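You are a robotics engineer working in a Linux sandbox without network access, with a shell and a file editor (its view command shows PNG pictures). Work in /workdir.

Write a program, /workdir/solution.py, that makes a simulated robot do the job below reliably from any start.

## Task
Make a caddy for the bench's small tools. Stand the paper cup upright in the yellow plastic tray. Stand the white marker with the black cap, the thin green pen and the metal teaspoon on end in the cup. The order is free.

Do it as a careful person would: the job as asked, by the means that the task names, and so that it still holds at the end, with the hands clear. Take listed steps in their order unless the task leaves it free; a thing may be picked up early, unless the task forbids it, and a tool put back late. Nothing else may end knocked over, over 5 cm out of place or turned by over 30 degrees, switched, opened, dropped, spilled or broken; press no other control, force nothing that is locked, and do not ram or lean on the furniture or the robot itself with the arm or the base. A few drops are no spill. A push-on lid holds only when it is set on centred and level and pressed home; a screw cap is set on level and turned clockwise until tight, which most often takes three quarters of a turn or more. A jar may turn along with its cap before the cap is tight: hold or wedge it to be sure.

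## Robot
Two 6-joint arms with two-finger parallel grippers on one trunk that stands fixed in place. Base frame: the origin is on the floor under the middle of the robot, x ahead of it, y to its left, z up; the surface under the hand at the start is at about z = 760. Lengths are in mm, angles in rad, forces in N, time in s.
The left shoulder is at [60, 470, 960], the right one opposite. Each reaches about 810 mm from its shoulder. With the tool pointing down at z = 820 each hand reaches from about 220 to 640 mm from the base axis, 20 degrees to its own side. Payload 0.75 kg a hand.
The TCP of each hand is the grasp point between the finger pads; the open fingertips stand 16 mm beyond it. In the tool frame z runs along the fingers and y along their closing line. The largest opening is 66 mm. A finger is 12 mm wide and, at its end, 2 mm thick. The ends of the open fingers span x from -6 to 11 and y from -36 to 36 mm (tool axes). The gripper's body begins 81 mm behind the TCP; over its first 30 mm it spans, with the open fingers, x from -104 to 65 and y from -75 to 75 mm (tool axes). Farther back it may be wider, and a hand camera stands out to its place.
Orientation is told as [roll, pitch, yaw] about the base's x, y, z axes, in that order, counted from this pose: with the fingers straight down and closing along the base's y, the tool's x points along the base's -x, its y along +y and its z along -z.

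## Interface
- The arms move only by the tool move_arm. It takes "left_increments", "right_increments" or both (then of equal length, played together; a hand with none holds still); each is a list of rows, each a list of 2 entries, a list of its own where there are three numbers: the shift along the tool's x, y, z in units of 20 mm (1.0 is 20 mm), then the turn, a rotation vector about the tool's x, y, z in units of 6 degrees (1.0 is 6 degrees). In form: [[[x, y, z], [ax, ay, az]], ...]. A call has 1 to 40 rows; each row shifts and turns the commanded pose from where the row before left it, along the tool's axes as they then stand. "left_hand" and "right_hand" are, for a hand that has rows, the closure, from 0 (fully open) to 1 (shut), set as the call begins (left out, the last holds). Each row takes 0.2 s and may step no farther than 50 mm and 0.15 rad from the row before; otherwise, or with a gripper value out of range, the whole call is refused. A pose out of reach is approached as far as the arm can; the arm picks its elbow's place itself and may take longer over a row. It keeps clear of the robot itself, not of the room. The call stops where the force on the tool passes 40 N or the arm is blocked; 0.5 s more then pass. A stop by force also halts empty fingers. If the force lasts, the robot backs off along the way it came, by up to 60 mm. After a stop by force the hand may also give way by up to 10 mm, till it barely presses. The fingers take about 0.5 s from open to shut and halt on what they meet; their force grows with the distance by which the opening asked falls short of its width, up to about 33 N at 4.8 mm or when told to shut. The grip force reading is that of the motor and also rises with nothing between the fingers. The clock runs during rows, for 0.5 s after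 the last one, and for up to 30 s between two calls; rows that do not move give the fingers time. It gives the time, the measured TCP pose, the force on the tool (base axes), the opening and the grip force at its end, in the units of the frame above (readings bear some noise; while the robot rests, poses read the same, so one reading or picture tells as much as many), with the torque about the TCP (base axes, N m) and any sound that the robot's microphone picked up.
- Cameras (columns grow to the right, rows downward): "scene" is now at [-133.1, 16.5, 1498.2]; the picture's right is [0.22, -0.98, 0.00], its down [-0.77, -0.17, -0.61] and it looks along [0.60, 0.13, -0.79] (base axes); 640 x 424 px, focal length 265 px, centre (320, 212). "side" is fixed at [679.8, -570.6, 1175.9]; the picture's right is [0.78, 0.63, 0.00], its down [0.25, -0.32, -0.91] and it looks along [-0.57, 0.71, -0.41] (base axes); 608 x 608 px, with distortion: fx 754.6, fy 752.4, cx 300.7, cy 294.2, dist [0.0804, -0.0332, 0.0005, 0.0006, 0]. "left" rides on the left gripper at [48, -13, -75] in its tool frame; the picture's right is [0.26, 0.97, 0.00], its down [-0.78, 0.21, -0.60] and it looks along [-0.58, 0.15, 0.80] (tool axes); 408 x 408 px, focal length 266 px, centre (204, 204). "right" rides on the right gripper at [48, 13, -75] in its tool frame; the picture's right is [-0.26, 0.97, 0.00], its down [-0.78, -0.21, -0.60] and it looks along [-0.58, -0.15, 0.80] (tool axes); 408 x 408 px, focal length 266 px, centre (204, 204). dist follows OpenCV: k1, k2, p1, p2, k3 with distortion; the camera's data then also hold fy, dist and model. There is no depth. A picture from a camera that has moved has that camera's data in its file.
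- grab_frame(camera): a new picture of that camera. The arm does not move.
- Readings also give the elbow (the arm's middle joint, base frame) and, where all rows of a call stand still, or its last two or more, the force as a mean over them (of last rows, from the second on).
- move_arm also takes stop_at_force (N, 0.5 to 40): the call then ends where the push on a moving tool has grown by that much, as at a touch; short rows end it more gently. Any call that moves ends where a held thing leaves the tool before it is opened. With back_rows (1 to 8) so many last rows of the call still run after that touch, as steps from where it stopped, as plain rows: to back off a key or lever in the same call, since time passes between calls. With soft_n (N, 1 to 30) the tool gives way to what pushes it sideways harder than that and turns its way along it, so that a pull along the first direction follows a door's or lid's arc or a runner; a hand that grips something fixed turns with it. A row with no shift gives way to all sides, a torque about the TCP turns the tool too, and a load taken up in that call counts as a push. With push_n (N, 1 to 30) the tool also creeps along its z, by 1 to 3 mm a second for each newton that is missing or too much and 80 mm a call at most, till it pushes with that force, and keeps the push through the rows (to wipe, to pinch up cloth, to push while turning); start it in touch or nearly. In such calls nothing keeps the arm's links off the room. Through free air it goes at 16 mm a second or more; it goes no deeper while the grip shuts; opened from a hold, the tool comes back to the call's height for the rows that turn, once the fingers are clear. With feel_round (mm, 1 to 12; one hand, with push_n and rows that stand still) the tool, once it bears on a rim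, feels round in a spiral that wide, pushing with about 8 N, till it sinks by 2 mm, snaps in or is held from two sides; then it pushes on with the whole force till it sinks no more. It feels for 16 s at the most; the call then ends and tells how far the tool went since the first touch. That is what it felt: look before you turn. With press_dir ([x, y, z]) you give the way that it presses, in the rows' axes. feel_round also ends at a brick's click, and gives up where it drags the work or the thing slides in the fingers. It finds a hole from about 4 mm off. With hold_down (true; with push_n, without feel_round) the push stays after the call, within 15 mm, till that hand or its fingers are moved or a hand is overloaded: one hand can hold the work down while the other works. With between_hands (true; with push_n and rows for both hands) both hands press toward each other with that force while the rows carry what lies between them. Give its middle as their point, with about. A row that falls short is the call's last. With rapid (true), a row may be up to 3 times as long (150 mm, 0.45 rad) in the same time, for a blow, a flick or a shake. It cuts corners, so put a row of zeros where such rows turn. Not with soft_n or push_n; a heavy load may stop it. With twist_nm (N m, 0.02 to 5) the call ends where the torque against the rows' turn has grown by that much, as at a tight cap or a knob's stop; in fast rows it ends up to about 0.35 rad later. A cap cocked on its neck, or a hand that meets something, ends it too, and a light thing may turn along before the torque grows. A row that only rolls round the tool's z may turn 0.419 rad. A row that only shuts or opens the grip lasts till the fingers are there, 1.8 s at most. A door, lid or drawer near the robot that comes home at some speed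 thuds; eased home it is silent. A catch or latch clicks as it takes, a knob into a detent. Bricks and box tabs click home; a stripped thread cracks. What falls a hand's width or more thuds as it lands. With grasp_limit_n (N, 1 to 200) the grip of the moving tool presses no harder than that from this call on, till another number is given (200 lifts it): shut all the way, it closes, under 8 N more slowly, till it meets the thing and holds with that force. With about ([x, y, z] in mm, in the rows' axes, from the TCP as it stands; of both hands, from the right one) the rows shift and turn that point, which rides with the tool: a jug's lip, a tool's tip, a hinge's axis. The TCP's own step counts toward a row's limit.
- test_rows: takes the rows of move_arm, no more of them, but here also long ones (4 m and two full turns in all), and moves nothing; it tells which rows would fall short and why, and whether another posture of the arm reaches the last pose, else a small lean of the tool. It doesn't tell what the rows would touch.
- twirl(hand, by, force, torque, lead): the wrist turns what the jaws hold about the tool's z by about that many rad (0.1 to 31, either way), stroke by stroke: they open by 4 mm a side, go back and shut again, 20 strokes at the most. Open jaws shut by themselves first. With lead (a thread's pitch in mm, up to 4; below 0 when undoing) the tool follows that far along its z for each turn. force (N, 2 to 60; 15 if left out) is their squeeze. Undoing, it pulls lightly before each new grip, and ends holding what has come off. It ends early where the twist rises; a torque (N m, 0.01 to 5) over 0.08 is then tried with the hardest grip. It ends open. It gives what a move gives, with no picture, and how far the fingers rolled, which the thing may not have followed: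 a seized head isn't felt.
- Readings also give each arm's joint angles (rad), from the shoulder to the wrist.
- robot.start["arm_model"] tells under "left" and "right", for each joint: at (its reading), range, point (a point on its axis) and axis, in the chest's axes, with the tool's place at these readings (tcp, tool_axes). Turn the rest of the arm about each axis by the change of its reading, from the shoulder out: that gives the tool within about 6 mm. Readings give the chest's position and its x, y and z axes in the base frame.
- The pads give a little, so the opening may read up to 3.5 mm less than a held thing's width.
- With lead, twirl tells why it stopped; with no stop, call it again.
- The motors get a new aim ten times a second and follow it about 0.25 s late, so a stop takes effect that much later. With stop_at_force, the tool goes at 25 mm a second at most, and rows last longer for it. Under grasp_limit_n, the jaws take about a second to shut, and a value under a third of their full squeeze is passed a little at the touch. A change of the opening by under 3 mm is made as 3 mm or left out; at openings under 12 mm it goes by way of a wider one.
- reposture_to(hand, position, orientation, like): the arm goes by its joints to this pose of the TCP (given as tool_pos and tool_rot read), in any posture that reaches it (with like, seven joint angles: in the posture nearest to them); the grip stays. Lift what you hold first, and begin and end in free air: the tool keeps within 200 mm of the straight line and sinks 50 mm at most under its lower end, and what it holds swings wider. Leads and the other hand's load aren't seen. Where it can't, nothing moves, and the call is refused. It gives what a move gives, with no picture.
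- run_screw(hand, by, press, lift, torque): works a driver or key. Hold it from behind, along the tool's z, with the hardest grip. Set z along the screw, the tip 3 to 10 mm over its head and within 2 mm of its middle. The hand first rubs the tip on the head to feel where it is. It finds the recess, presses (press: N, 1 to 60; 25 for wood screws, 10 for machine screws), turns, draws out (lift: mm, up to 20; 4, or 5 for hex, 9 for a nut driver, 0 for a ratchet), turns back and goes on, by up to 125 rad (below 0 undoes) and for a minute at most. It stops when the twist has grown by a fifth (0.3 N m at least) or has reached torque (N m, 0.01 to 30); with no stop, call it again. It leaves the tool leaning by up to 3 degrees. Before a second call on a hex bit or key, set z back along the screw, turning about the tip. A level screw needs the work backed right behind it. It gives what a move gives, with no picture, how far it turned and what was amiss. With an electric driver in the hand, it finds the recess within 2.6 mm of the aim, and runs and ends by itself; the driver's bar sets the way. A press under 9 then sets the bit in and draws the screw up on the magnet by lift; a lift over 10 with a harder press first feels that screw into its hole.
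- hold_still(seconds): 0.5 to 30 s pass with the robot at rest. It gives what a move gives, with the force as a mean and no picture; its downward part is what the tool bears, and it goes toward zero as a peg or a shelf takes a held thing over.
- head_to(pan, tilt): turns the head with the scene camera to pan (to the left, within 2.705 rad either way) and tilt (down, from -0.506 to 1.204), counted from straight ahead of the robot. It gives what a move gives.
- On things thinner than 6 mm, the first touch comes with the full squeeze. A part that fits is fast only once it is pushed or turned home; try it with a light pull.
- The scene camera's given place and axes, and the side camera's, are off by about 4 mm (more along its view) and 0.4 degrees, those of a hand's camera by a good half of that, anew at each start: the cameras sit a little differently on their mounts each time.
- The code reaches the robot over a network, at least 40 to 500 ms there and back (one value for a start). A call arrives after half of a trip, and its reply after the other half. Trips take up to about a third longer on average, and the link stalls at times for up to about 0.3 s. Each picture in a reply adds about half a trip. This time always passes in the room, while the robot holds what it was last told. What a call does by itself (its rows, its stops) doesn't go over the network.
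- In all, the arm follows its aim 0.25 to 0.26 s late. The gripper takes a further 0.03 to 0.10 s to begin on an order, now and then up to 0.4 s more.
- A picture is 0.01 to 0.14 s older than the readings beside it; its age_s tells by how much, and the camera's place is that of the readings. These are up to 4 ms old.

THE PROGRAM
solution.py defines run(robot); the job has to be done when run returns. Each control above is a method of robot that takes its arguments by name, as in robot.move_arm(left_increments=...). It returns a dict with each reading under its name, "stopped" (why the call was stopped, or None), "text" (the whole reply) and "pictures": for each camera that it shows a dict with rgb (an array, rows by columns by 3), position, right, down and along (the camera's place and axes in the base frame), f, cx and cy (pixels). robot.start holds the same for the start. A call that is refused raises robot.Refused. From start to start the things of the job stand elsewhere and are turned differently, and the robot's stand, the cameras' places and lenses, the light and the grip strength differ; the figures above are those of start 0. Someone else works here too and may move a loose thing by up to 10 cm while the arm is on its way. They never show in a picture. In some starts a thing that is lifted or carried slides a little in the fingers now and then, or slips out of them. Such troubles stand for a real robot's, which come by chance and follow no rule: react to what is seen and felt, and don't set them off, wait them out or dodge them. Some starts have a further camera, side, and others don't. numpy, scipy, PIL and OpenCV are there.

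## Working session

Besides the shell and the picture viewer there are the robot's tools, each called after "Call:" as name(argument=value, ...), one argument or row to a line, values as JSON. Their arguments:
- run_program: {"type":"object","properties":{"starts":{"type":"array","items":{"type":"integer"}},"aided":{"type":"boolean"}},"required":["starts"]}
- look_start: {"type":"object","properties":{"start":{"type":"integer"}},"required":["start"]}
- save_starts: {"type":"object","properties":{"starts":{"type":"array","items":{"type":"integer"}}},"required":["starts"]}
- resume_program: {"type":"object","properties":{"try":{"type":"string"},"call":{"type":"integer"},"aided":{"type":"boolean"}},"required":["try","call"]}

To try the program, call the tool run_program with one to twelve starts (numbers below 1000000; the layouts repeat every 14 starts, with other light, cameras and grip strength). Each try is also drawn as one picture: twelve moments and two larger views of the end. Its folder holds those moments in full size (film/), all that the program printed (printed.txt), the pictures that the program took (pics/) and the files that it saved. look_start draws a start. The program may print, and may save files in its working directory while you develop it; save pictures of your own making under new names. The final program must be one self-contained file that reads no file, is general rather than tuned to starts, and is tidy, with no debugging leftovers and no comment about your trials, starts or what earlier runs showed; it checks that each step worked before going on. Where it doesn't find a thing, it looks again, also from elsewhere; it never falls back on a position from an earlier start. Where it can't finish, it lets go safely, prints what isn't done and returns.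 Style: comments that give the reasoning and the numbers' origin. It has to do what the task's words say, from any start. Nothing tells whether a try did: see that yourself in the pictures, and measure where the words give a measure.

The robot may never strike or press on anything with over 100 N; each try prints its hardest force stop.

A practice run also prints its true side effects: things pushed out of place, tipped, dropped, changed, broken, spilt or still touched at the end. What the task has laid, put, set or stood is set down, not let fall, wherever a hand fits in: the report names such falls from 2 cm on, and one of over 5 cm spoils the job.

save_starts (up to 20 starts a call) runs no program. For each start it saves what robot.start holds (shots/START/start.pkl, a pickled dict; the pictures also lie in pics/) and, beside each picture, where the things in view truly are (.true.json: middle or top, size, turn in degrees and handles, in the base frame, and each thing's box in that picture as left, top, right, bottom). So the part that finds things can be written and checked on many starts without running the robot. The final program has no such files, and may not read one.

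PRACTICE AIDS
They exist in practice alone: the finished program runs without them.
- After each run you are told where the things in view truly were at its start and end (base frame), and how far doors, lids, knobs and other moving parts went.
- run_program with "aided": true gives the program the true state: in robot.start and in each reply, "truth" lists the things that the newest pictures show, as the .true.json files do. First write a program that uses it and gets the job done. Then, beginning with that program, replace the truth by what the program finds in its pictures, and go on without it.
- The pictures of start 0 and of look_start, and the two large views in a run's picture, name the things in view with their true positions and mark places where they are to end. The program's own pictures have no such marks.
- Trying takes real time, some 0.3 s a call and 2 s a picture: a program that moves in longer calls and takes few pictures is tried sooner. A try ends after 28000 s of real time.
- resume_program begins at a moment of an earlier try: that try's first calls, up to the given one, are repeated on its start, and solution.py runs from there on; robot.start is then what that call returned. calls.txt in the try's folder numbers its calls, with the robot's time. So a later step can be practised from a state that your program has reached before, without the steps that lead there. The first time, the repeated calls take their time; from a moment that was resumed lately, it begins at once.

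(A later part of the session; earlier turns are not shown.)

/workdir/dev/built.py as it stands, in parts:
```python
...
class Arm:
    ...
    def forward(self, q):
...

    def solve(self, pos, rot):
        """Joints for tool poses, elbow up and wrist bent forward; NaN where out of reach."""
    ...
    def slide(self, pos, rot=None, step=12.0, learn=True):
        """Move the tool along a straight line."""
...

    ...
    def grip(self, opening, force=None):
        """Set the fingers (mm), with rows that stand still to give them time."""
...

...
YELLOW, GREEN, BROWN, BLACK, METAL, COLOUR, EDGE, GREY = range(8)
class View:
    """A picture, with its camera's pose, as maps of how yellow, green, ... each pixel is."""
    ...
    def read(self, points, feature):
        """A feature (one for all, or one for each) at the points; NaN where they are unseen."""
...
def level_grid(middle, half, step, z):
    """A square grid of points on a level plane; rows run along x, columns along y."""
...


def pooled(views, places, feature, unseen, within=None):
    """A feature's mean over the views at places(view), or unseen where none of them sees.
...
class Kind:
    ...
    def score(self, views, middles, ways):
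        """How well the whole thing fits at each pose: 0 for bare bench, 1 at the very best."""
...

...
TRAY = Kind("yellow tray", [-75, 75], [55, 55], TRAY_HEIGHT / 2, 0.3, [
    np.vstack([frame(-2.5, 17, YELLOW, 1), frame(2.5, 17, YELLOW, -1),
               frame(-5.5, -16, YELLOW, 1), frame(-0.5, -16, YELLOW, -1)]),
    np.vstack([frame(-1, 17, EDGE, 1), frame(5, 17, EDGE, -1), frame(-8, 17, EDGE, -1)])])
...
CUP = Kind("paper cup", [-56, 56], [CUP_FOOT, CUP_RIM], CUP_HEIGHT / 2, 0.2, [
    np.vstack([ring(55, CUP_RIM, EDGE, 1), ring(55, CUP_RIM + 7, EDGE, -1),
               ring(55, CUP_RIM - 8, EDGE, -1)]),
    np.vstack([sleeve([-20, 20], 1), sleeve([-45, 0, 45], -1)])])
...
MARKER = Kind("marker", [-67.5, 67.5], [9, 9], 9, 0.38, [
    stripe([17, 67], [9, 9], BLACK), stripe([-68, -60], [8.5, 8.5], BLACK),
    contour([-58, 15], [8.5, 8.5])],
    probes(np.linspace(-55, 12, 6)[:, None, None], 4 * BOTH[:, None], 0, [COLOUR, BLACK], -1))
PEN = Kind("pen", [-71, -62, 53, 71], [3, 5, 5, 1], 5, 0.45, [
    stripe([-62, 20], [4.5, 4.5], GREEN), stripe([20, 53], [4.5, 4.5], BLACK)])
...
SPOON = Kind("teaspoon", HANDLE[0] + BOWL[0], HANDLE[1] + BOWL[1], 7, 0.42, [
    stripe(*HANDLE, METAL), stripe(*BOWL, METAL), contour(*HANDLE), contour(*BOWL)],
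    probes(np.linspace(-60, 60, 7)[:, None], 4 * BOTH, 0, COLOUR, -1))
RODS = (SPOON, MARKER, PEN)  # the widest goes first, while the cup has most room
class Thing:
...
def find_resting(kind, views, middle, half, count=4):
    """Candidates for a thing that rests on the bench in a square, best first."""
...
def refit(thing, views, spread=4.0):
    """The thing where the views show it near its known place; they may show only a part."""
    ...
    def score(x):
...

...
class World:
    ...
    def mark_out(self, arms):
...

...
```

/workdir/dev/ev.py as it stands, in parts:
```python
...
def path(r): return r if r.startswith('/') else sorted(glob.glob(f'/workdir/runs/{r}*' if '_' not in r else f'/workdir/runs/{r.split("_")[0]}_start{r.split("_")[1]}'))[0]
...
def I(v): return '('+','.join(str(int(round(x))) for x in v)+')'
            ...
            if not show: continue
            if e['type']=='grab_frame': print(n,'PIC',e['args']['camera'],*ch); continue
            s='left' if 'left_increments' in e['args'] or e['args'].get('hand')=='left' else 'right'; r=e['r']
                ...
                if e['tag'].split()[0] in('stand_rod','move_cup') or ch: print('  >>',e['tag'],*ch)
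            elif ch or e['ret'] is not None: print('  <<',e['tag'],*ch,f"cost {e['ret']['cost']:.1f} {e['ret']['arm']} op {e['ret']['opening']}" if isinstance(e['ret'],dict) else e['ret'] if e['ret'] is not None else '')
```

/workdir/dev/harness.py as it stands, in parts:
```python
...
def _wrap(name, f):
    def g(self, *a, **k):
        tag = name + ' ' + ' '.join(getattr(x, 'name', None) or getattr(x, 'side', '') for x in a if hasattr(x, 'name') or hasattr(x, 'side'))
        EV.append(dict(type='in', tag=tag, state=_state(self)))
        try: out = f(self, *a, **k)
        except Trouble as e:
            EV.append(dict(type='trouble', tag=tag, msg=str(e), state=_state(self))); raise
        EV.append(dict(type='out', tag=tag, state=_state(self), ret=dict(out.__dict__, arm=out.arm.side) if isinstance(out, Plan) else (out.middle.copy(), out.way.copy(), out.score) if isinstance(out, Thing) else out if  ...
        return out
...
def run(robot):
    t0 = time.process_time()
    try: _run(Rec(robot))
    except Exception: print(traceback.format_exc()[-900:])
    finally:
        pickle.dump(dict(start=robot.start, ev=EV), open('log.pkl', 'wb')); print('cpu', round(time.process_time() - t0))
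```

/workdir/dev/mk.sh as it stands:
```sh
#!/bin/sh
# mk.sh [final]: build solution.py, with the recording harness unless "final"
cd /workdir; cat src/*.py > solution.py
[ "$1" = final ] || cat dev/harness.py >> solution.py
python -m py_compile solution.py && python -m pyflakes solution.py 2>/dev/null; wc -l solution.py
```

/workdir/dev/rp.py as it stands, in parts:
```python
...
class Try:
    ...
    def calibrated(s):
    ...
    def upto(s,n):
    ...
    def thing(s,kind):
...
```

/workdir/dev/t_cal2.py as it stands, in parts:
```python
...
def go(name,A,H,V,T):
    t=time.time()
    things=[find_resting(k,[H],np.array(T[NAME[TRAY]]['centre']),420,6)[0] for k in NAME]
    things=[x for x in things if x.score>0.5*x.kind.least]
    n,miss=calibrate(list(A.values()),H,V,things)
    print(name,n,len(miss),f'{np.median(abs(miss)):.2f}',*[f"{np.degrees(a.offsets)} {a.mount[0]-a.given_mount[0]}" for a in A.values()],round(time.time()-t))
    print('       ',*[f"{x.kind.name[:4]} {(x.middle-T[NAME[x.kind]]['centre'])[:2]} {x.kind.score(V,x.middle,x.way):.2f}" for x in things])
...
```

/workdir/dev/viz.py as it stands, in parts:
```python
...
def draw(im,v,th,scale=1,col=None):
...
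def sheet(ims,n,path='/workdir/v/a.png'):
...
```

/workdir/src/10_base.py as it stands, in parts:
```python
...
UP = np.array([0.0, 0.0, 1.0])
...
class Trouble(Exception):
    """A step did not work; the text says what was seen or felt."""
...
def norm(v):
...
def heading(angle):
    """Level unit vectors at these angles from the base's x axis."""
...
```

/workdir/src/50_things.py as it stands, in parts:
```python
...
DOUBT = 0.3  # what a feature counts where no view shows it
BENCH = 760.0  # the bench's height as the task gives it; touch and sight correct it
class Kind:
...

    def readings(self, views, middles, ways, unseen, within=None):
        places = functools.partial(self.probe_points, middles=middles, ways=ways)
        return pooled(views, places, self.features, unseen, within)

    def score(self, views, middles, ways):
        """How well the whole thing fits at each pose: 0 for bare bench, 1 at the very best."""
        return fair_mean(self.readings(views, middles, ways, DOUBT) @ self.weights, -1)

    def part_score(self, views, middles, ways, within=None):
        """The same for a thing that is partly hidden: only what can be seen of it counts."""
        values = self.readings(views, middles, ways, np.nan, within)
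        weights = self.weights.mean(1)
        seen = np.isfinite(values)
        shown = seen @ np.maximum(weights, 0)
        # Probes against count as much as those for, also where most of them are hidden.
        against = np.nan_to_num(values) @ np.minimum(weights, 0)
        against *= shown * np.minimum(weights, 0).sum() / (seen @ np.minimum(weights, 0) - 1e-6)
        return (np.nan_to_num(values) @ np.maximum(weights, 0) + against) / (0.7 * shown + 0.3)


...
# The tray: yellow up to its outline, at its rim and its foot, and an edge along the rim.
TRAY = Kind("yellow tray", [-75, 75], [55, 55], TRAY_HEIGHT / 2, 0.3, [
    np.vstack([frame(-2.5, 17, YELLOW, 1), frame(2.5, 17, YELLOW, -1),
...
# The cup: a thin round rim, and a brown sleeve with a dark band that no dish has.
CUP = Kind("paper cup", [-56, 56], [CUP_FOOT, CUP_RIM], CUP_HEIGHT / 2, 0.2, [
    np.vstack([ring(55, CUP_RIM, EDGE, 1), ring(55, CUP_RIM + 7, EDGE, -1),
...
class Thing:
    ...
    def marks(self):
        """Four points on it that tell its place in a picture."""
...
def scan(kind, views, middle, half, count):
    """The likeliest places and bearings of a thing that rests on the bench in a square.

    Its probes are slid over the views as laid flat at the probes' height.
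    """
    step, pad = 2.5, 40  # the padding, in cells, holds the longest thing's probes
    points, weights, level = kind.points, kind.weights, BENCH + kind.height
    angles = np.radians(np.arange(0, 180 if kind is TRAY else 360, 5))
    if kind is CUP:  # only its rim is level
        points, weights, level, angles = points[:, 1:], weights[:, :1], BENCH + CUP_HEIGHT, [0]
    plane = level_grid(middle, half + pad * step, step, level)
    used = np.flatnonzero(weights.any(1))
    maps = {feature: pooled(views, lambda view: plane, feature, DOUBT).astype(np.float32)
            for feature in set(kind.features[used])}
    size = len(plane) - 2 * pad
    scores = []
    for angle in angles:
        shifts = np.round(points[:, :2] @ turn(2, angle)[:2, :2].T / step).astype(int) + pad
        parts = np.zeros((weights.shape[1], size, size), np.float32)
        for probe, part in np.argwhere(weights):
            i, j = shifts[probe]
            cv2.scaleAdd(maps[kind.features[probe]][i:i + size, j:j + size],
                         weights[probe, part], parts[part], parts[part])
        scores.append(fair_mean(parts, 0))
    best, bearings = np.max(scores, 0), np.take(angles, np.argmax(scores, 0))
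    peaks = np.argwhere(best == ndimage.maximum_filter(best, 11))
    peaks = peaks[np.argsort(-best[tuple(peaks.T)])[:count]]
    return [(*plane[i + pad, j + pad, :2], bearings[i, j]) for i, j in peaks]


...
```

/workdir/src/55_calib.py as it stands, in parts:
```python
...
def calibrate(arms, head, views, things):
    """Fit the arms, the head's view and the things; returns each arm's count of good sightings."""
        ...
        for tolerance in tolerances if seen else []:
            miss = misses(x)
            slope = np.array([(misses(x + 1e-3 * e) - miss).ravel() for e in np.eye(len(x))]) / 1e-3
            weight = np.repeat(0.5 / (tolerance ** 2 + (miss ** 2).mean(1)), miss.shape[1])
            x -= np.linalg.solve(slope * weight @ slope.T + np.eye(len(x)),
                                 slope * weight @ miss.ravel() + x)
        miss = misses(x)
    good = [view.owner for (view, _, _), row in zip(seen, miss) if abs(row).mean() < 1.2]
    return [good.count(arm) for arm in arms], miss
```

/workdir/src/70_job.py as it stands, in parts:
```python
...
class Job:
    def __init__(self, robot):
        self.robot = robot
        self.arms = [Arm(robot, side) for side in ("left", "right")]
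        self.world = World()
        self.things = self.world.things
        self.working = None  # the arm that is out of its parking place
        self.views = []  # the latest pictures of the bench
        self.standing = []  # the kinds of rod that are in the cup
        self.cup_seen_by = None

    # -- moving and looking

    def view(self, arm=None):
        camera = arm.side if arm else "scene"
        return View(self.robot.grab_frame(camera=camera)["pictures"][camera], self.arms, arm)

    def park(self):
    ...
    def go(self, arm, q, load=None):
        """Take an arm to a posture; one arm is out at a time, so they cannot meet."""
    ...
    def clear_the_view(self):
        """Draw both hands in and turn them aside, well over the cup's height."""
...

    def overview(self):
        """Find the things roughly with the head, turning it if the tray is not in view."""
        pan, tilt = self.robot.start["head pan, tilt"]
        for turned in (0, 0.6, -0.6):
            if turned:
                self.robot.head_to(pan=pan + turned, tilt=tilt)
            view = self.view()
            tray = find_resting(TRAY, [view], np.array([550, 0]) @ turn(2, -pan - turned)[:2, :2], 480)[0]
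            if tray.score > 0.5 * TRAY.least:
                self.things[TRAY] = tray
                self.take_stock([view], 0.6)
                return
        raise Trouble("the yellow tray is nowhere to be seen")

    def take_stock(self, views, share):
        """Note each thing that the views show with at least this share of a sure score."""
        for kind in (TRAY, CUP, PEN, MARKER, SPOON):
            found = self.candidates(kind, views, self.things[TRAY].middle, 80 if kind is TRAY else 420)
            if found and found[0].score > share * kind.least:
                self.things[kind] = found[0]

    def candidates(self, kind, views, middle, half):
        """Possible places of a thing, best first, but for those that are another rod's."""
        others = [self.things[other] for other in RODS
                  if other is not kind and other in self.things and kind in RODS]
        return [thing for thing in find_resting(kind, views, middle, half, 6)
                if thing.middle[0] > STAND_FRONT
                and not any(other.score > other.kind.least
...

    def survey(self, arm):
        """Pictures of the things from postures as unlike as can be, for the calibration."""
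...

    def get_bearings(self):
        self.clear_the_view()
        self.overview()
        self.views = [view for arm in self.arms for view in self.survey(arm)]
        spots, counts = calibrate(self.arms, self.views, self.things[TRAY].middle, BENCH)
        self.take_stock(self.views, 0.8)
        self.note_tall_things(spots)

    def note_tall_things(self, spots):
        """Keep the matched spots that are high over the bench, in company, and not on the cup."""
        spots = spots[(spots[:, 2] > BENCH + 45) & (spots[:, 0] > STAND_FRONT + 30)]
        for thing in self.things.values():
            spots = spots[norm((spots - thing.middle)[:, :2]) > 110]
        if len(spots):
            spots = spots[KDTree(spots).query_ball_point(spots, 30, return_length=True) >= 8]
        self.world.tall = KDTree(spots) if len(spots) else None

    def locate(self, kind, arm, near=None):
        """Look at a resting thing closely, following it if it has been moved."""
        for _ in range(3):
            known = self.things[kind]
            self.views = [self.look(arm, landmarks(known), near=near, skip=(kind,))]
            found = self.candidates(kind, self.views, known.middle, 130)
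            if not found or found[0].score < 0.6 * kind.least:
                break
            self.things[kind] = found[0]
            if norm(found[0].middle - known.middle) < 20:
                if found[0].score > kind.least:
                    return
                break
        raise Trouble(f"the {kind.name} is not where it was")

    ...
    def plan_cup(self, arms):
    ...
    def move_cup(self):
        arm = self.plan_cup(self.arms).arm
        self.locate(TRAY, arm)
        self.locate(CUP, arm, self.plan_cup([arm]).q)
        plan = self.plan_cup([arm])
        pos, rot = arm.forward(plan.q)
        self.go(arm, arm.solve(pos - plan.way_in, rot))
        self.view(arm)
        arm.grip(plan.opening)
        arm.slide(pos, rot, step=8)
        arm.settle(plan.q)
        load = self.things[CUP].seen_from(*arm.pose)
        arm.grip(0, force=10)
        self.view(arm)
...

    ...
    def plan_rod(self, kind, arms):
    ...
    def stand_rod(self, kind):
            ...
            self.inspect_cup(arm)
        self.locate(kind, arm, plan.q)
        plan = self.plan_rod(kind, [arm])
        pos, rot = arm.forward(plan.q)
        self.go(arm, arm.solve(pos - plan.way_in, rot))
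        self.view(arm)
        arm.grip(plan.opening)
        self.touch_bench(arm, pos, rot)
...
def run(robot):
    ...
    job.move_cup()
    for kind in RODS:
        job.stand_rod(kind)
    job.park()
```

```bash
cd /workdir; python - <<'E'
p='src/70_job.py'; s=open(p).read()
a=s.index("    def overview(self):"); b=s.index("    def candidates(")
s=s[:a]+'''    def overview(self):
        """Find the things roughly with the head, turning it if the tray is not in view."""
        pan, tilt = self.robot.start["head pan, tilt"]
        for turned in (0, 0.6, -0.6):
            if turned:
                self.robot.head_to(pan=pan + turned, tilt=tilt)
            view = self.view()
            tray = find_resting(TRAY, [view], 550 * heading(pan + turned), 480)[0]
            if tray.score > 0.5 * TRAY.least:
                self.things[TRAY] = tray
                self.take_stock([view], (CUP, PEN, MARKER, SPOON), 0.8)
                return view
        raise Trouble("the yellow tray is nowhere to be seen")

    def take_stock(self, views, kinds, share):
        """Note each thing that the views show with at least this share of a sure score."""
        for kind in kinds:
            found = self.candidates(kind, views, self.things[TRAY].middle, 420)
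            if found and found[0].score > share * kind.least:
                self.things[kind] = found[0]
        self.world.mark_out(self.arms)

'''+s[b:]
a=s.index("    def get_bearings(self):"); b=s.index("    def locate(")
s=s[:a]+'''    def get_bearings(self):
        self.clear_the_view()
        head = self.overview()
        self.views = [view for arm in self.arms for view in self.survey(arm)]
        place, axes = head.place, head.axes
        counts = calibrate(self.arms, head, self.views, list(self.things.values()))
        self.head_seat = (head.place - place) @ axes, axes.T @ head.axes
        self.take_stock(self.views, (CUP, PEN, MARKER, SPOON), 0.8)
        return counts

    def check_from_above(self, kind, arm):
        """A last look before the fingers go down: gives how far the thing is from its plan."""
        known = self.things[kind]
        seen = refit(known, [self.view(arm)])
        return seen

'''+s[b:]
s=s.replace('''        return View(self.robot.grab_frame(camera=camera)["pictures"][camera], self.arms, arm)
''','''        view = View(self.robot.grab_frame(camera=camera)["pictures"][camera], self.arms, arm)
        if not arm:
            shift, swing = self.head_seat
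            view.place, view.axes = view.place + view.axes @ shift, view.axes @ swing
        return view
''')
s=s.replace('''        self.cup_seen_by = None
''','''        self.cup_seen_by = None
        self.head_seat = np.zeros(3), np.eye(3)  # the head camera's error, in its own axes
''')
s=s.replace('''        self.locate(TRAY, arm)
        self.locate(CUP, arm, self.plan_cup([arm]).q)
        plan = self.plan_cup([arm])
        pos, rot = arm.forward(plan.q)
        self.go(arm, arm.solve(pos - plan.way_in, rot))
        self.view(arm)
        arm.grip(plan.opening)
''','''        self.locate(TRAY, arm)
        for _ in range(3):
            self.locate(CUP, arm, self.plan_cup([arm]).q)
            plan = self.plan_cup([arm])
            pos, rot = arm.forward(plan.q)
            self.go(arm, arm.solve(pos - plan.way_in, rot))
            seen = self.check_from_above(CUP, arm)
            if seen.score > 0.15 and norm(seen.middle - self.things[CUP].middle) < 8:
                break
        arm.grip(plan.opening)
''')
s=s.replace('''        self.locate(kind, arm, plan.q)
        plan = self.plan_rod(kind, [arm])
        pos, rot = arm.forward(plan.q)
        self.go(arm, arm.solve(pos - plan.way_in, rot))
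        self.view(arm)
''','''        for _ in range(3):
            self.locate(kind, arm, plan.q)
            plan = self.plan_rod(kind, [arm])
            pos, rot = arm.forward(plan.q)
            self.go(arm, arm.solve(pos - plan.way_in, rot))
            seen = self.check_from_above(kind, arm)
            if seen.score > 0.25 and norm(seen.middle - self.things[kind].middle) < 8:
                break
''')
s=s.replace('''        self.view()
        arm.slide(*arm.forward(inside), step=7)
        self.view()
''','''        self.view()
        self.view(arm)
        arm.slide(*arm.forward(inside), step=7)
        self.view()
''')
s=s.replace('''    for kind in RODS:
        job.stand_rod(kind)
''','''    for kind in RODS:
        try:
            job.stand_rod(kind)
        except Trouble as trouble:
            print(trouble)
''')
open(p,'w').write(s)
p='src/55_calib.py'; s=open(p).read()
s=s.replace("for arm in arms], miss","for arm in arms]"); open(p,'w').write(s)
p='dev/harness.py'; s=open(p).read()
s=s.replace("out if isinstance(out, (bool, np.bool_)) else None","out if isinstance(out, (bool, np.bool_, float, int)) or name == 'get_bearings' else None"); open(p,'w').write(s)
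p='dev/ev.py'; s=open(p).read()
s=s.replace("""else e['ret'] if e['ret'] is not None else '')""","""else f"{I(e['ret'][0])} s{e['ret'][2]:.2f}" if isinstance(e['ret'],tuple) and len(e['ret'])==3 else e['ret'] if e['ret'] is not None else '')"""); open(p,'w').write(s)
E
sh dev/mk.sh
```

```text
1438 solution.py
```

Call:
run_program(
  starts=[1,2],
  aided=true,
)

```text
start 1: the program ran to its end; ended at 140 s after 48 calls; force stops 0; side effects: none; picture: runs/009_start1/film.png
truly, at the start (base frame, mm): paper cup middle [410.0, 0.0, 816.0], turned 43.0 degrees; tester tray top [398.0, 226.0, 764.0], turned 176.0 degrees; marker pen middle [483.0, 399.0, 769.0], turned -87.0 degrees; paper cup top [410.0, 0.0, 765.0], turned 43.0 degrees; pen middle [352.0, 403.0, 765.0], turned 132.0 degrees; teaspoon middle [291.0, -23.0, 767.0], turned 106.0 degrees; tray for opened packs middle [398.0, 226.0, 777.0], turned 176.0 degrees; tasting dish middle [570.0, 250.0, 775.0], turned -90.0 degrees; sponge middle [570.0, 30.0, 776.0]; stock card middle [570.0, 440.0, 760.0], turned -87.0 degrees; tasting dish middle [570.0, 150.0, 775.0], turned -90.0 degrees; ink pad middle [700.0, 370.0, 768.0], turned -90.0 degrees; microfibre cloth middle [579.0, -199.0, 773.0], its own corners [[589.0, -130.0, 763.0], [658.0, -226.0, 774.0], [585.0, -313.0, 778.0], [465.0, -152.0, 763.0]], 56% lying open; rubber stamp middle [700.0, 505.0, 799.0], turned -90.0 degrees
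truly, at the end (base frame, mm): paper cup middle [410.0, 0.0, 816.0], turned 43.0 degrees; tester tray top [398.0, 226.0, 764.0], turned 176.0 degrees; marker pen middle [483.0, 399.0, 769.0], turned -87.0 degrees; paper cup top [410.0, 0.0, 765.0], turned 43.0 degrees; pen middle [352.0, 403.0, 765.0], turned 132.0 degrees; teaspoon middle [291.0, -23.0, 767.0], turned 106.0 degrees; sponge middle [570.0, 30.0, 776.0]; tray for opened packs middle [398.0, 226.0, 777.0], turned 176.0 degrees; tasting dish middle [570.0, 150.0, 775.0], turned -90.0 degrees; tasting dish middle [570.0, 250.0, 775.0], turned -90.0 degrees; microfibre cloth middle [579.0, -199.0, 773.0], its own corners [[589.0, -130.0, 763.0], [658.0, -226.0, 774.0], [585.0, -313.0, 778.0], [465.0, -152.0, 763.0]], 56% lying open; relish carton front flap middle [822.0, 65.0, 909.0], turned to -0.0 degrees (shut 0.0, open 150.0)
truly, parts that move: relish carton front flap turns from 0 (shut) to 150 (open) degrees: -0 at the start, -0 to -0 on the way, -0 at the end; clear key slides from 0 (shut) to 3 (open) mm: -0 at the start, -0 to -0 on the way, -0 at the end; print key slides from 0 (shut) to 3 (open) mm: -0 at the start, -0 to -0 on the way, -0 at the end; label printer hood turns from 0 (shut) to 100 (open) degrees: -0 at the start, -0 to -0 on the way, -0 at the end
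Traceback (most recent call last):
  File "solution.py", line 1435, in run
    try: _run(Rec(robot))
         ~~~~^^^^^^^^^^^^
  File "solution.py", line 1391, in run
    job.move_cup()
    ~~~~~~~~~~~~^^
  File "solution.py", line 1424, in g
    try: out = f(self, *a, **k)
               ~^^^^^^^^^^^^^^^
  File "solution.py", line 1295, in move_cup
    self.locate(CUP, arm, self.plan_cup([arm]).q)
    ~~~~~~~~~~~^^^^^^^^^^^^^^^^^^^^^^^^^^^^^^^^^^
  File "solution.py", line 1424, in g
    try: out = f(self, *a, **k)
               ~^^^^^^^^^^^^^^^
  File "solution.py", line 1270, in locate
    raise Trouble(f"the {kind.name} is not where it was")
<run_path>.Trouble: the paper cup is not where it was

cpu 16

start 2: the program ran to its end; ended at 116 s after 45 calls; force stops 0; side effects: none; picture: runs/009_start2/film.png
truly, at the start (base frame, mm): paper cup middle [542.0, -178.0, 816.0], turned -156.0 degrees; tester tray top [515.0, -10.0, 764.0], turned -15.0 degrees; marker pen middle [497.0, 215.0, 769.0], turned -122.0 degrees; paper cup top [542.0, -178.0, 765.0], turned -156.0 degrees; pen middle [360.0, 140.0, 765.0], turned -84.0 degrees; teaspoon middle [396.0, -220.0, 767.0], turned 145.0 degrees; tray for opened packs middle [515.0, -10.0, 777.0], turned -15.0 degrees; sponge middle [670.0, -170.0, 776.0]; tasting dish middle [670.0, -50.0, 775.0], turned -90.0 degrees; tasting dish middle [670.0, 50.0, 775.0], turned -90.0 degrees; stock card middle [670.0, 240.0, 760.0], turned -87.0 degrees
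truly, at the end (base frame, mm): paper cup middle [542.0, -178.0, 816.0], turned -156.0 degrees; tester tray top [515.0, -10.0, 764.0], turned -15.0 degrees; marker pen middle [497.0, 215.0, 769.0], turned -122.0 degrees; paper cup top [542.0, -178.0, 765.0], turned -156.0 degrees; pen middle [360.0, 140.0, 765.0], turned -84.0 degrees; teaspoon middle [396.0, -220.0, 767.0], turned 145.0 degrees; tray for opened packs middle [515.0, -10.0, 777.0], turned -15.0 degrees; tasting dish middle [670.0, -50.0, 775.0], turned -90.0 degrees; tasting dish middle [670.0, 50.0, 775.0], turned -90.0 degrees; sponge middle [670.0, -170.0, 776.0]; stock card middle [670.0, 240.0, 760.0], turned -87.0 degrees; ink pad middle [800.0, 170.0, 768.0], turned -90.0 degrees; microfibre cloth middle [679.0, -399.0, 773.0], its own corners [[689.0, -330.0, 763.0], [758.0, -426.0, 774.0], [685.0, -513.0, 778.0], [565.0, -352.0, 763.0]], 56% lying open
truly, parts that move: relish carton front flap turns from 0 (shut) to 150 (open) degrees: -0 at the start, -0 to -0 on the way, -0 at the end; clear key slides from 0 (shut) to 3 (open) mm: -0 at the start, -0 to -0 on the way, -0 at the end; spray bottle trigger turns from 0 (shut) to 20 (open) degrees: -0 at the start, -0 to -0 on the way, -0 at the end; relish carton back flap turns from 0 (shut) to 150 (open) degrees: -0 at the start, -0 to -0 on the way, -0 at the end
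Traceback (most recent call last):
  File "solution.py", line 1435, in run
    try: _run(Rec(robot))
         ~~~~^^^^^^^^^^^^
  File "solution.py", line 1391, in run
    job.move_cup()
    ~~~~~~~~~~~~^^
  File "solution.py", line 1424, in g
    try: out = f(self, *a, **k)
               ~^^^^^^^^^^^^^^^
  File "solution.py", line 1293, in move_cup
    self.locate(TRAY, arm)
    ~~~~~~~~~~~^^^^^^^^^^^
  File "solution.py", line 1424, in g
    try: out = f(self, *a, **k)
               ~^^^^^^^^^^^^^^^
  File "solution.py", line 1270, in locate
    raise Trouble(f"the {kind.name} is not where it was")
<run_path>.Trouble: the yellow tray is not where it was

cpu 16
```

```bash
cd /workdir/dev; python ev.py 009_1; python ev.py 009_2; cat > /tmp/a.py <<'E'
import sys; sys.path.insert(0,'/workdir/dev')
from rp import *
ims=[]
for r,k in(('009_1',CUP),('009_2',TRAY)):
    t=Try(r).calibrated(); v=t.view(t.pics[-1]); th=t.thing(k)
    f=find_resting(k,[v],th.middle,130,4); print([(x.middle,round(x.score,2)) for x in f], refit(th,[v]).score)
    im=np.clip(v.rgb*1.25,0,255).astype(np.uint8); draw(im,v,f[0]); ims.append(im)
sheet(ims,2)
E
python /tmp/a.py
```

```text
5 PIC scene
  >> take_stock  yellow (400,221,778) e(2,-5,0) t0 s0.40;
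  << take_stock  paper  (417,-6,816) e(7,-6,0) t90 s0.63; pen (353,397,765) e(1,-6,0) t0 s0.67; marker (485,397,769) e(2,-2,0) t0 s0.49; teaspo (296,-29,767) e(5,-6,0) t0 s0.60; 
7 PIC left
9 PIC left
11 PIC left
13 PIC left
15 PIC left
18 PIC left
20 PIC left
22 PIC left
25 PIC right
27 PIC right
29 PIC right
31 PIC right
33 PIC right
36 PIC right
38 PIC right
40 PIC right
  >> take_stock  yellow (416,245,778) e(18,19,0) t0 s0.40; paper  (420,-6,816) e(10,-6,0) t90 s0.63; pen (368,402,765) e(16,-1,0) t0 s0.67; marker (502,401,769) e(19,2,0) t0 s0.49; teaspo (301,-26,767) e(10,-3,0) t0 s0.60;
  << take_stock  paper  (420,-6,816) e(10,-6,0) t90 s0.45; pen (368,402,765) e(16,-1,0) t0 s0.88; marker (503,396,769) e(20,-3,0) t0 s0.60; teaspo (302,-26,767) e(11,-3,0) t0 s0.49; 
  << get_bearings  [10, 12]
  >> move_cup 
  << plan_cup  cost 5.7 left op 36.0
44 PIC left
46 PIC left
  << locate yellow tray left yellow (415,221,778) e(17,-5,0) t0 s0.55; 
  << plan_cup  cost 4.0 left op 36.0
48 PIC left
   TROUBLE locate paper cup left the paper cup is not where it was paper  (422,-5,816) e(12,-5,0) t90 s0.18;
   TROUBLE move_cup  the paper cup is not where it was
5 PIC scene
  >> take_stock  yellow (517,-7,778) e(2,3,0) t0 s0.30;
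  << take_stock  paper  (546,-176,816) e(4,2,0) t90 s0.58; pen (366,144,765) e(6,4,0) t0 s0.43; marker (504,221,769) e(7,6,0) t0 s0.44; teaspo (402,-219,767) e(6,1,0) t0 s0.45; 
7 PIC left
9 PIC left
11 PIC left
13 PIC left
16 PIC left
18 PIC left
20 PIC left
22 PIC left
25 PIC right
27 PIC right
29 PIC right
31 PIC right
34 PIC right
36 PIC right
38 PIC right
41 PIC right
  >> take_stock  yellow (513,-7,778) e(-2,3,0) t0 s0.30; paper  (542,-175,816) e(0,3,0) t90 s0.58; pen (359,142,765) e(-1,2,0) t0 s0.43; marker (496,219,769) e(-1,4,0) t0 s0.44; teaspo (397,-219,767) e(1,1,0) t0 s0.45;
  << take_stock  paper  (541,-174,816) e(-1,4,0) t90 s0.72; pen (359,142,765) e(-1,2,0) t0 s0.84; marker (496,219,769) e(-1,4,0) t0 s0.48; teaspo (397,-219,767) e(1,1,0) t0 s0.51; 
  << get_bearings  [16, 13]
  >> move_cup 
  << plan_cup  cost 5.1 right op 36.0
43 PIC right
45 PIC right
   TROUBLE locate yellow tray right the yellow tray is not where it was yellow (525,-10,778) e(10,0,0) t0 s0.26;
   TROUBLE move_cup  the yellow tray is not where it was
[(array([422.,  -5., 816.]), np.float64(0.18)), (array([ 495., -117.,  816.]), np.float64(0.07)), (array([545., 104., 816.]), np.float64(0.05)), (array([509.,   3., 816.]), np.float64(0.05))] 0.30320273404882503
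[(array([532., -12., 778.]), np.float64(0.27)), (array([501., -24., 778.]), np.float64(0.15)), (array([525.,  34., 778.]), np.float64(0.08)), (array([533.,  -1., 778.]), np.float64(0.05))] 0.6586628364029086
```

View /workdir/v/a.png

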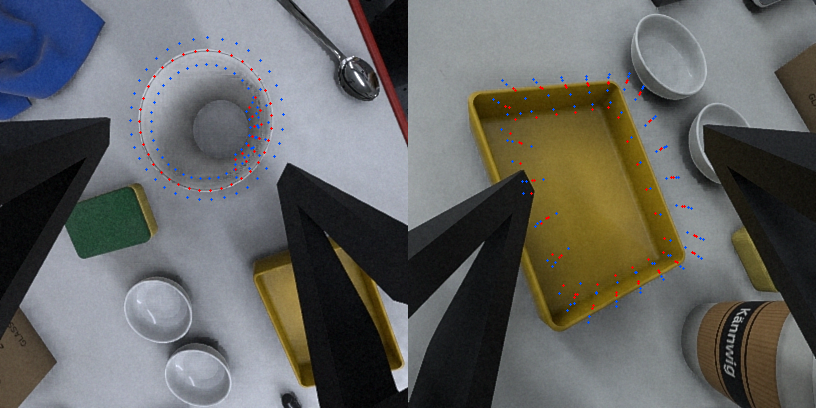

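```bash
cd /workdir; python - <<'E'
p='src/50_things.py'; s=open(p).read()
s=s.replace('''    def readings(self, views''','''    def weights_for(self, views):
        """The hands look down into the cup: they miss its sleeve, but see its rim large."""
        return self.weights[:, :1] if self is CUP and views[0].owner else self.weights

    def readings(self, views''')
s=s.replace("DOUBT) @ self.weights, -1)","DOUBT) @ self.weights_for(views), -1)")
s=s.replace("weights = self.weights.mean(1)","weights = self.weights_for(views).mean(1)")
a=s.index("    step, pad = 2.5, 40"); b=s.index("    size = len(plane) - 2 * pad")
s=s[:a]+'''    step, pad = 2.5, 40  # the padding, in cells, holds the longest thing's probes
    points, weights = kind.points, kind.weights
    angles = np.radians(np.arange(0, 180 if kind is TRAY else 360, 4))
    if kind is CUP:  # it stands on end, and only its rim is level
        points, weights, angles = np.roll(points, -1, 1), weights[:, :1], [0]
    plane = level_grid(middle, half + pad * step, step, BENCH + kind.height)

    @functools.cache
    def laid_flat(feature, height):
        return pooled(views, lambda view: plane + height * UP, feature, DOUBT).astype(np.float32)

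'''+s[b:]
s=s.replace('''            cv2.scaleAdd(maps[kind.features[probe]][i:i + size, j:j + size],
                         weights[probe, part], parts[part], parts[part])''','''            values = laid_flat(kind.features[probe], points[probe, 2])[i:i + size, j:j + size]
            cv2.scaleAdd(values, weights[probe, part], parts[part], parts[part])''')
open(p,'w').write(s)
E
cat > dev/t_det3.py <<'E'
"""single hand views of recorded tries: true vs best false score per kind"""
from rp import *
from collections import defaultdict
R=defaultdict(list)
for r in sys.argv[1:]:
    t=Try(r).calibrated(); N=t.survey(); V=[t.view(n) for n in N]; t.upto(N[-1]+3)
    for k in (TRAY,CUP):
        th=find_resting(k,V,t.thing(k).middle,60)[0]
        o=[]
        for v in V:
            if np.isfinite(v.read(th.marks(),GREY)).mean()<0.7: continue
            f=find_resting(k,[v],th.middle,200,5)
            tr=[x.score for x in f if norm(x.middle-th.middle)<6]; fa=[x.score for x in f if norm(x.middle-th.middle)>25]
            o.append(f"{max(tr+[0]):.2f}/{max(fa+[0]):.2f}")
        print(r,k.name,f"{th.score:.2f}",*o)
E
cd dev; python t_det3.py 009_1 009_2;  python t_cal2.py 2>/dev/null; sed -i 's/n,miss=calibrate/n=calibrate/; s/,len(miss),f.{np.median(abs(miss)):.2f}.//' t_cal2.py; python t_cal2.py 009_1 009_2 o3 o10
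```

```text
009_1 yellow tray 0.46 0.52/0.32 0.51/0.28 0.50/0.27 0.52/0.26 0.49/0.26
009_1 paper cup 0.59 0.71/0.36 0.52/0.30 0.52/0.21 0.64/0.31 0.72/0.28
009_2 yellow tray 0.50 0.61/0.27 0.42/0.23 0.43/0.28 0.30/0.21 0.48/0.28 0.53/0.29 0.44/0.26 0.63/0.33 0.48/0.26
009_2 paper cup 0.63 0.60/0.28 0.74/0.31 0.69/0.31 0.69/0.32 0.68/0.30 0.68/0.24
009_1 [10, 15] [-1.  1. -1.  2. -4. -3.] [-1.  1.  1.] [-2. -0.  0.  3. -0. -0.] [-0. -1.  1.] 8
        yell [16. -5.] 0.49 pape [10. -5.] 0.56 mark [20.  3.] 0.37 pen [17. -1.] 0.87 teas [10. -2.] 0.47
009_2 [17, 14] [-1.  0. -0.  3.  1. -1.] [-0. -2.  2.] [ 0. -0. -0.  1. -0.  1.] [-0.  2.  2.] 8
        yell [-2.  3.] 0.49 pape [0. 4.] 0.66 mark [-1.  5.] 0.46 pen [-1.  2.] 0.84 teas [2. 1.] 0.50
o3 [10, 16] [-2.  0.  0.  2. -4. -2.] [ 1.  1. -2.] [-0. -0.  0. -1. -1. -3.] [-3.  2.  2.] 7
        yell [8. 0.] 0.48 pape [ 4. -2.] 0.61 mark [13. -2.] 0.55 pen [13.  3.] 0.86 teas [6. 0.] 0.68
o10 [12, 0] [-1.  0.  0. -0.  1.  2.] [-1. -2.  0.] [0. 0. 0. 0. 0. 0.] [0. 0. 0.] 5
        yell [ -3. -10.] 0.53 pape [ 0. -6.] 0.19 mark [-104.  202.] -0.00 pen [-1. -7.] 0.94 teas [-410.  -65.] -0.30
```

```bash
cd /workdir; sed -i 's/CUP_HEIGHT \/ 2, 0.2, \[/CUP_HEIGHT \/ 2, 0.4, [/; s/TRAY_HEIGHT \/ 2, 0.3, \[/TRAY_HEIGHT \/ 2, 0.35, [/' src/50_things.py; sed -i 's/tray.score > 0.5 \* TRAY.least/tray.score > 0.4 * TRAY.least/' src/70_job.py; sed -i "s/print(traceback.format_exc()\[-900:\])/print(traceback.format_exc()[-(60 if 'Trouble' in traceback.format_exc()[-200:] else 700):])/" dev/harness.py; sed -i "s/if e\['type'\]=='grab_frame': print(n,'PIC',e\['args'\]\['camera'\],\*ch); continue/if e['type']=='grab_frame':\n                if ch or '-p' in sys.argv: print(n,'PIC',e['args']['camera'],*ch)\n                continue/" dev/ev.py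; sh dev/mk.sh
```

```text
1444 solution.py
```

Call:
run_program(
  starts=[1,2],
  aided=true,
)

```text
start 1: the program ran to its end; ended at 386 s after 166 calls; force stops 0; side effects: none; picture: runs/010_start1/film.png
truly, at the start (base frame, mm): paper cup middle [410.0, 0.0, 816.0], turned 43.0 degrees; tester tray top [398.0, 226.0, 764.0], turned 176.0 degrees; marker pen middle [483.0, 399.0, 769.0], turned -87.0 degrees; paper cup top [410.0, 0.0, 765.0], turned 43.0 degrees; pen middle [352.0, 403.0, 765.0], turned 132.0 degrees; teaspoon middle [291.0, -23.0, 767.0], turned 106.0 degrees; tray for opened packs middle [398.0, 226.0, 777.0], turned 176.0 degrees; tasting dish middle [570.0, 250.0, 775.0], turned -90.0 degrees; sponge middle [570.0, 30.0, 776.0]; stock card middle [570.0, 440.0, 760.0], turned -87.0 degrees; tasting dish middle [570.0, 150.0, 775.0], turned -90.0 degrees; ink pad middle [700.0, 370.0, 768.0], turned -90.0 degrees; microfibre cloth middle [579.0, -199.0, 773.0], its own corners [[589.0, -130.0, 763.0], [658.0, -226.0, 774.0], [585.0, -313.0, 778.0], [465.0, -152.0, 763.0]], 56% lying open; rubber stamp middle [700.0, 505.0, 799.0], turned -90.0 degrees
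truly, at the end (base frame, mm): paper cup middle [400.0, 228.0, 820.0], turned -64.0 degrees; tester tray top [398.0, 226.0, 764.0], turned 176.0 degrees; marker pen middle [387.0, 242.0, 836.0], turned -129.0 degrees; paper cup top [400.0, 228.0, 769.0], turned -64.0 degrees; pen middle [411.0, 228.0, 831.0], turned 26.0 degrees; teaspoon middle [421.0, 214.0, 837.0], turned 141.0 degrees
truly, parts that move: relish carton front flap turns from 0 (shut) to 150 (open) degrees: -0 at the start, -0 to -0 on the way, -0 at the end; clear key slides from 0 (shut) to 3 (open) mm: -0 at the start, -0 to -0 on the way, -0 at the end; print key slides from 0 (shut) to 3 (open) mm: -0 at the start, -0 to -0 on the way, -0 at the end; label printer hood turns from 0 (shut) to 100 (open) degrees: -0 at the start, -0 to -0 on the way, -0 at the end; right stock cupboard door turns from 0 (shut) to 108 (open) degrees: 0 at the start, 0 to 0 on the way, 0 at the end; check scale tare button slides from 0 (shut) to 2 (open) mm: -0 at the start, -0 to -0 on the way, -0 at the end; left stock cupboard door turns from 0 (shut) to 108 (open) degrees: 0 at the start, 0 to 0 on the way, 0 at the end
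cpu 29

start 2: the program ran to its end; ended at 323 s after 165 calls; force stops 0; side effects: none; picture: runs/010_start2/film.png
truly, at the start (base frame, mm): paper cup middle [542.0, -178.0, 816.0], turned -156.0 degrees; tester tray top [515.0, -10.0, 764.0], turned -15.0 degrees; marker pen middle [497.0, 215.0, 769.0], turned -122.0 degrees; paper cup top [542.0, -178.0, 765.0], turned -156.0 degrees; pen middle [360.0, 140.0, 765.0], turned -84.0 degrees; teaspoon middle [396.0, -220.0, 767.0], turned 145.0 degrees; tray for opened packs middle [515.0, -10.0, 777.0], turned -15.0 degrees; sponge middle [670.0, -170.0, 776.0]; tasting dish middle [670.0, -50.0, 775.0], turned -90.0 degrees; tasting dish middle [670.0, 50.0, 775.0], turned -90.0 degrees; stock card middle [670.0, 240.0, 760.0], turned -87.0 degrees
truly, at the end (base frame, mm): paper cup middle [516.0, -13.0, 820.0], turned -78.0 degrees; tester tray top [515.0, -10.0, 764.0], turned -15.0 degrees; marker pen middle [499.0, 5.0, 837.0], turned 127.0 degrees; paper cup top [516.0, -13.0, 769.0], turned -78.0 degrees; pen middle [530.0, 10.0, 839.0], turned 45.0 degrees; teaspoon middle [536.0, -11.0, 835.0], turned -155.0 degrees
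truly, parts that move: relish carton front flap turns from 0 (shut) to 150 (open) degrees: -0 at the start, -0 to -0 on the way, -0 at the end; clear key slides from 0 (shut) to 3 (open) mm: -0 at the start, -0 to -0 on the way, -0 at the end; spray bottle trigger turns from 0 (shut) to 20 (open) degrees: -0 at the start, -0 to -0 on the way, -0 at the end; relish carton back flap turns from 0 (shut) to 150 (open) degrees: -0 at the start, -0 to -0 on the way, -0 at the end; right stock cupboard door turns from 0 (shut) to 108 (open) degrees: 0 at the start, 0 to 0 on the way, 0 at the end; check scale tare button slides from 0 (shut) to 2 (open) mm: -0 at the start, -0 to -0 on the way, -0 at the end; left stock cupboard door turns from 0 (shut) to 108 (open) degrees: 0 at the start, 0 to 0 on the way, 0 at the end
cpu 30
```

```bash
cd /workdir/dev; python ev.py 010_1 41; python ev.py 010_2 42
```

```text
  << locate yellow tray left yellow (415,223,778) e(17,-3,0) t0 s0.50; 
  << plan_cup  cost 4.0 left op 36.0
  << locate paper cup left paper  (422,-8,816) e(12,-8,0) t90 s0.63; 
  << plan_cup  cost 2.7 left op 36.0
  << check_from_above paper cup left (420,-6,816) s0.73
49 l t143 (407,56,917) op 36.0 F0.2 
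52 l t151 (407,48,869) op 2.2 F10.8 paper ->(411,-4,817) y42 t0 
54 l t154 (407,48,918) op 2.2 F11.0 paper ->(411,-4,866) y42 t0 
56 l t161 (447,232,925) op 2.2 F11.4 paper ->(404,227,869) y-63 t1 
58 l t164 (444,232,883) op 2.2 F11.8 paper ->(401,229,827) y-63 t0 
59 l t165 (445,231,876) op 2.2 F11.4 paper ->(401,228,821) y-63 t1 
61 l t167 (444,231,875) op 20.1 F0.0 
  >> inspect_cup left paper  (415,223,820) e(14,-5,-1) t90 s0.63;
64 l t174 (420,224,967) op 65.7 F0.0 
  << inspect_cup left yellow (412,220,778) e(14,-6,0) t0 s0.42; paper  (415,223,820) e(14,-5,-1) t90 s0.49; 
  >> stand_rod teaspoon
  << plan_rod teaspoon cost 16.8 right op 35.0
  << inspect_cup right yellow (414,220,778) e(16,-6,0) t0 s0.35; paper  (416,221,820) e(15,-7,-1) t90 s0.56; 
  << locate teaspoon right teaspo (303,-25,767) e(12,-2,0) t0 s0.59; 
  << plan_rod teaspoon cost 14.2 right op 35.0
  << check_from_above teaspoon right (302,-26,767) s0.65
78 r t203 (307,-78,830) op 35.0 F0.1 
86 r t214 (307,-75,774) op 8.1 F32.7 teaspo->(293,-21,767) y106 t1 
88 r t217 (305,-78,827) op 8.1 F32.5 teaspo->(289,-24,821) y106 t0 
90 r t223 (416,186,1036) op 8.1 F33.0 teaspo->(424,196,976) y121 t90 
93 r t229 (405,200,898) op 7.8 F32.6 teaspo->(416,209,840) y120 t90 
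95 r t230 (404,201,898) op 19.8 F0.1 teaspo->(420,212,837) y136 t85 
  >> inspect_cup right teaspo (427,203,839) e(7,-9,2) t75 s0.59;
99 r t242 (399,172,982) op 65.7 F0.1 
  << inspect_cup right yellow (415,222,778) e(17,-4,0) t0 s0.36; paper  (418,223,820) e(17,-5,-1) t90 s0.50; teaspo (421,198,839) e(1,-14,2) t75 s0.36; 
  >> stand_rod marker
  << plan_rod marker cost 15.6 left op 44
  << inspect_cup left yellow (413,222,778) e(15,-4,0) t0 s0.38; paper  (415,224,820) e(14,-4,-1) t90 s0.58; teaspo (420,219,842) e(0,7,5) t89 s0.29; 
  << locate marker left marker (499,397,769) e(16,-2,0) t0 s0.79; 
  << plan_rod marker cost 16.9 left op 44
  << check_from_above marker left (499,393,769) s0.59
113 l t278 (485,350,829) op 45.0 F0.1 
122 l t290 (488,350,778) op 18.9 F32.6 
124 l t293 (490,348,836) op 18.9 F33.2 marker->(485,399,828) y-86 t0 
126 l t299 (374,276,1047) op 18.9 F33.1 marker->(367,261,980) y139 t90 
129 l t305 (391,260,910) op 18.9 F33.4 marker->(382,247,842) y139 t90 
131 l t307 (392,260,910) op 31.0 F0.1 marker->(382,247,837) y139 t90 teaspo->(420,214,837) y140 t84 
  >> inspect_cup left marker (397,243,838) e(15,-4,1) t83 s0.79;
135 l t317 (421,225,966) op 66.0 F0.0 
  << inspect_cup left yellow (412,220,778) e(14,-6,0) t0 s0.42; paper  (414,223,820) e(13,-5,-1) t90 s0.39; marker (395,242,837) e(13,-5,0) t74 s0.28; teaspo (444,219,838) e(24,5,1) t80 s0.31; 
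  >> stand_rod pen
  << plan_rod pen cost 13.9 left op 36
  << locate pen left pen (367,397,765) e(15,-6,0) t0 s0.99; 
  << plan_rod pen cost 13.5 left op 36
  << check_from_above pen left (366,400,765) s0.83
143 l t338 (311,440,830) op 36.0 F0.1 
148 l t346 (315,443,777) op 7.8 F32.4 
150 l t348 (313,439,833) op 7.8 F33.0 pen->(351,401,822) y133 t0 
152 l t355 (435,236,1039) op 7.8 F33.3 pen->(427,220,982) y16 t81 
153 l t356 (437,238,1038) op 7.8 F33.2 pen->(429,222,981) y15 t81 
156 l t362 (416,231,906) op 7.8 F33.3 pen->(406,216,842) y16 t81 
158 l t364 (416,231,906) op 19.8 F0.0 marker->(388,244,837) y76 t91 pen->(411,228,831) y26 t61 
159 l t365 (393,224,923) op 19.8 F0.1 marker->(387,242,836) y-129 t90 
  >> inspect_cup left pen (417,211,842) e(6,-17,11) t80 s0.99;
162 l t374 (411,246,964) op 65.4 F0.1 
  << inspect_cup left yellow (414,222,778) e(16,-4,0) t0 s0.41; paper  (415,223,820) e(14,-5,-1) t90 s0.51; pen (424,223,832) e(13,-5,1) t61 s0.73; marker (414,234,841) e(27,-8,5) t87 s0.38; teaspo (449,232,842) e(29,18,5) t81 s0.24; 
  << locate yellow tray right yellow (517,-8,778) e(2,2,0) t0 s0.55; 
  << plan_cup  cost 4.0 right op 36.0
  << locate paper cup right paper  (543,-175,816) e(1,3,0) t90 s0.63; 
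  << plan_cup  cost 3.4 right op 36.0
  << check_from_above paper cup right (543,-176,816) s0.72
47 r t115 (496,-175,919) op 36.1 F0.1 
51 r t123 (500,-176,870) op 3.9 F9.9 
53 r t125 (500,-176,916) op 3.9 F9.6 paper ->(541,-176,862) y-154 t0 
55 r t131 (506,-54,920) op 3.9 F10.3 paper ->(518,-13,868) y-79 t0 
57 r t133 (505,-55,879) op 3.9 F9.7 paper ->(516,-14,826) y-79 t0 
58 r t134 (505,-55,873) op 3.9 F9.5 paper ->(515,-13,820) y-78 t0 
60 r t136 (505,-55,873) op 20.0 F0.1 
  >> inspect_cup right paper  (517,-8,820) e(2,5,0) t90 s0.63;
63 r t144 (518,-16,1005) op 66.0 F0.0 
  << inspect_cup right yellow (515,-8,778) e(0,2,0) t0 s0.42; paper  (514,-10,820) e(-1,3,0) t90 s0.48; 
  >> stand_rod teaspoon
  << plan_rod teaspoon cost 9.7 right op 35.0
  << locate teaspoon right teaspo (396,-215,767) e(0,5,0) t0 s0.50; 
  << plan_rod teaspoon cost 9.2 right op 35.0
  << check_from_above teaspoon right (396,-216,767) s0.61
71 r t155 (444,-255,829) op 36.1 F0.0 
76 r t162 (443,-254,776) op 8.1 F31.0 
78 r t165 (441,-254,831) op 8.1 F31.3 teaspo->(394,-220,822) y145 t1 
80 r t169 (560,-8,1034) op 8.1 F30.6 teaspo->(553,-10,977) y-168 t75 
84 r t173 (559,-8,1036) op 8.1 F30.8 teaspo->(553,-10,979) y-166 t75 
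87 r t178 (542,-12,902) op 8.1 F31.3 teaspo->(536,-14,844) y-165 t75 
89 r t180 (541,-12,900) op 20.0 F0.1 teaspo->(537,-10,835) y-157 t72 
  >> inspect_cup right teaspo (533,-10,843) e(-4,0,8) t75 s0.50;
93 r t190 (491,-19,961) op 66.0 F0.1 
  << inspect_cup right yellow (514,-8,778) e(-1,2,0) t0 s0.37; paper  (516,-11,820) e(1,2,0) t90 s0.45; teaspo (522,-18,840) e(-15,-8,5) t82 s0.36; 
  >> stand_rod marker
  << plan_rod marker cost 23.5 left op 44
  << inspect_cup left yellow (516,-7,778) e(1,3,0) t0 s0.30; paper  (514,-9,820) e(-1,4,0) t90 s0.43; teaspo (509,-14,843) e(-28,-4,8) t80 s0.41; 
  << locate marker left marker (497,220,769) e(0,5,0) t0 s0.69; 
  << plan_rod marker cost 17.6 left op 44
  << check_from_above marker left (495,219,769) s0.54
107 l t224 (464,164,828) op 43.9 F0.0 
116 l t236 (468,165,775) op 19.1 F30.2 marker->(499,214,769) y-120 t1 
118 l t238 (468,166,831) op 18.9 F30.2 marker->(500,216,825) y-120 t1 
120 l t243 (490,38,1041) op 18.9 F31.4 marker->(485,20,977) y135 t93 
122 l t245 (489,36,1043) op 18.9 F31.0 marker->(484,18,979) y130 t94 
125 l t250 (505,22,905) op 18.9 F30.9 marker->(498,4,842) y135 t94 
127 l t252 (506,21,904) op 30.8 F0.0 marker->(499,6,837) y127 t95 
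  >> inspect_cup left marker (498,8,842) e(-1,2,5) t82 s0.69;
131 l t261 (470,4,1001) op 66.0 F0.2 
  << inspect_cup left yellow (517,-7,778) e(2,3,0) t0 s0.35; paper  (517,-10,820) e(2,3,0) t90 s0.39; marker (502,7,839) e(3,1,2) t86 s0.24; teaspo (512,-8,841) e(-25,2,6) t82 s0.35; 
  >> stand_rod pen
  << plan_rod pen cost 18.4 left op 36
  << locate pen left pen (360,146,765) e(0,6,0) t0 s0.97; 
  << plan_rod pen cost 17.7 left op 36
  << check_from_above pen left (358,145,765) s0.87
139 l t274 (364,84,830) op 35.9 F0.1 
144 l t281 (365,84,775) op 7.8 F31.0 
146 l t284 (365,84,830) op 7.8 F31.0 pen->(362,141,819) y-83 t0 
148 l t289 (563,44,1046) op 7.8 F30.8 pen->(549,19,985) y41 t95 
149 l t290 (561,45,1038) op 7.8 F30.7 pen->(545,20,977) y33 t95 
151 l t292 (560,45,1041) op 7.8 F30.9 pen->(545,20,980) y35 t95 
152 l t293 (564,44,1042) op 7.8 F31.5 pen->(548,19,981) y37 t95 
155 l t298 (546,31,902) op 7.8 F30.8 pen->(528,6,843) y37 t96 
157 l t300 (546,31,900) op 19.8 F0.0 pen->(530,10,839) y42 t99 
  >> inspect_cup left pen (527,11,842) e(-3,1,3) t81 s0.97;
161 l t310 (480,-3,959) op 65.8 F0.1 
  << inspect_cup left yellow (516,-8,778) e(1,2,0) t0 s0.35; paper  (515,-8,820) e(0,5,0) t90 s0.51; pen (526,12,842) e(-4,2,3) t78 s0.86; marker (515,-8,838) e(16,-14,1) t77 s0.22; teaspo (511,-9,840) e(-26,1,5) t81 s0.44; 
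```

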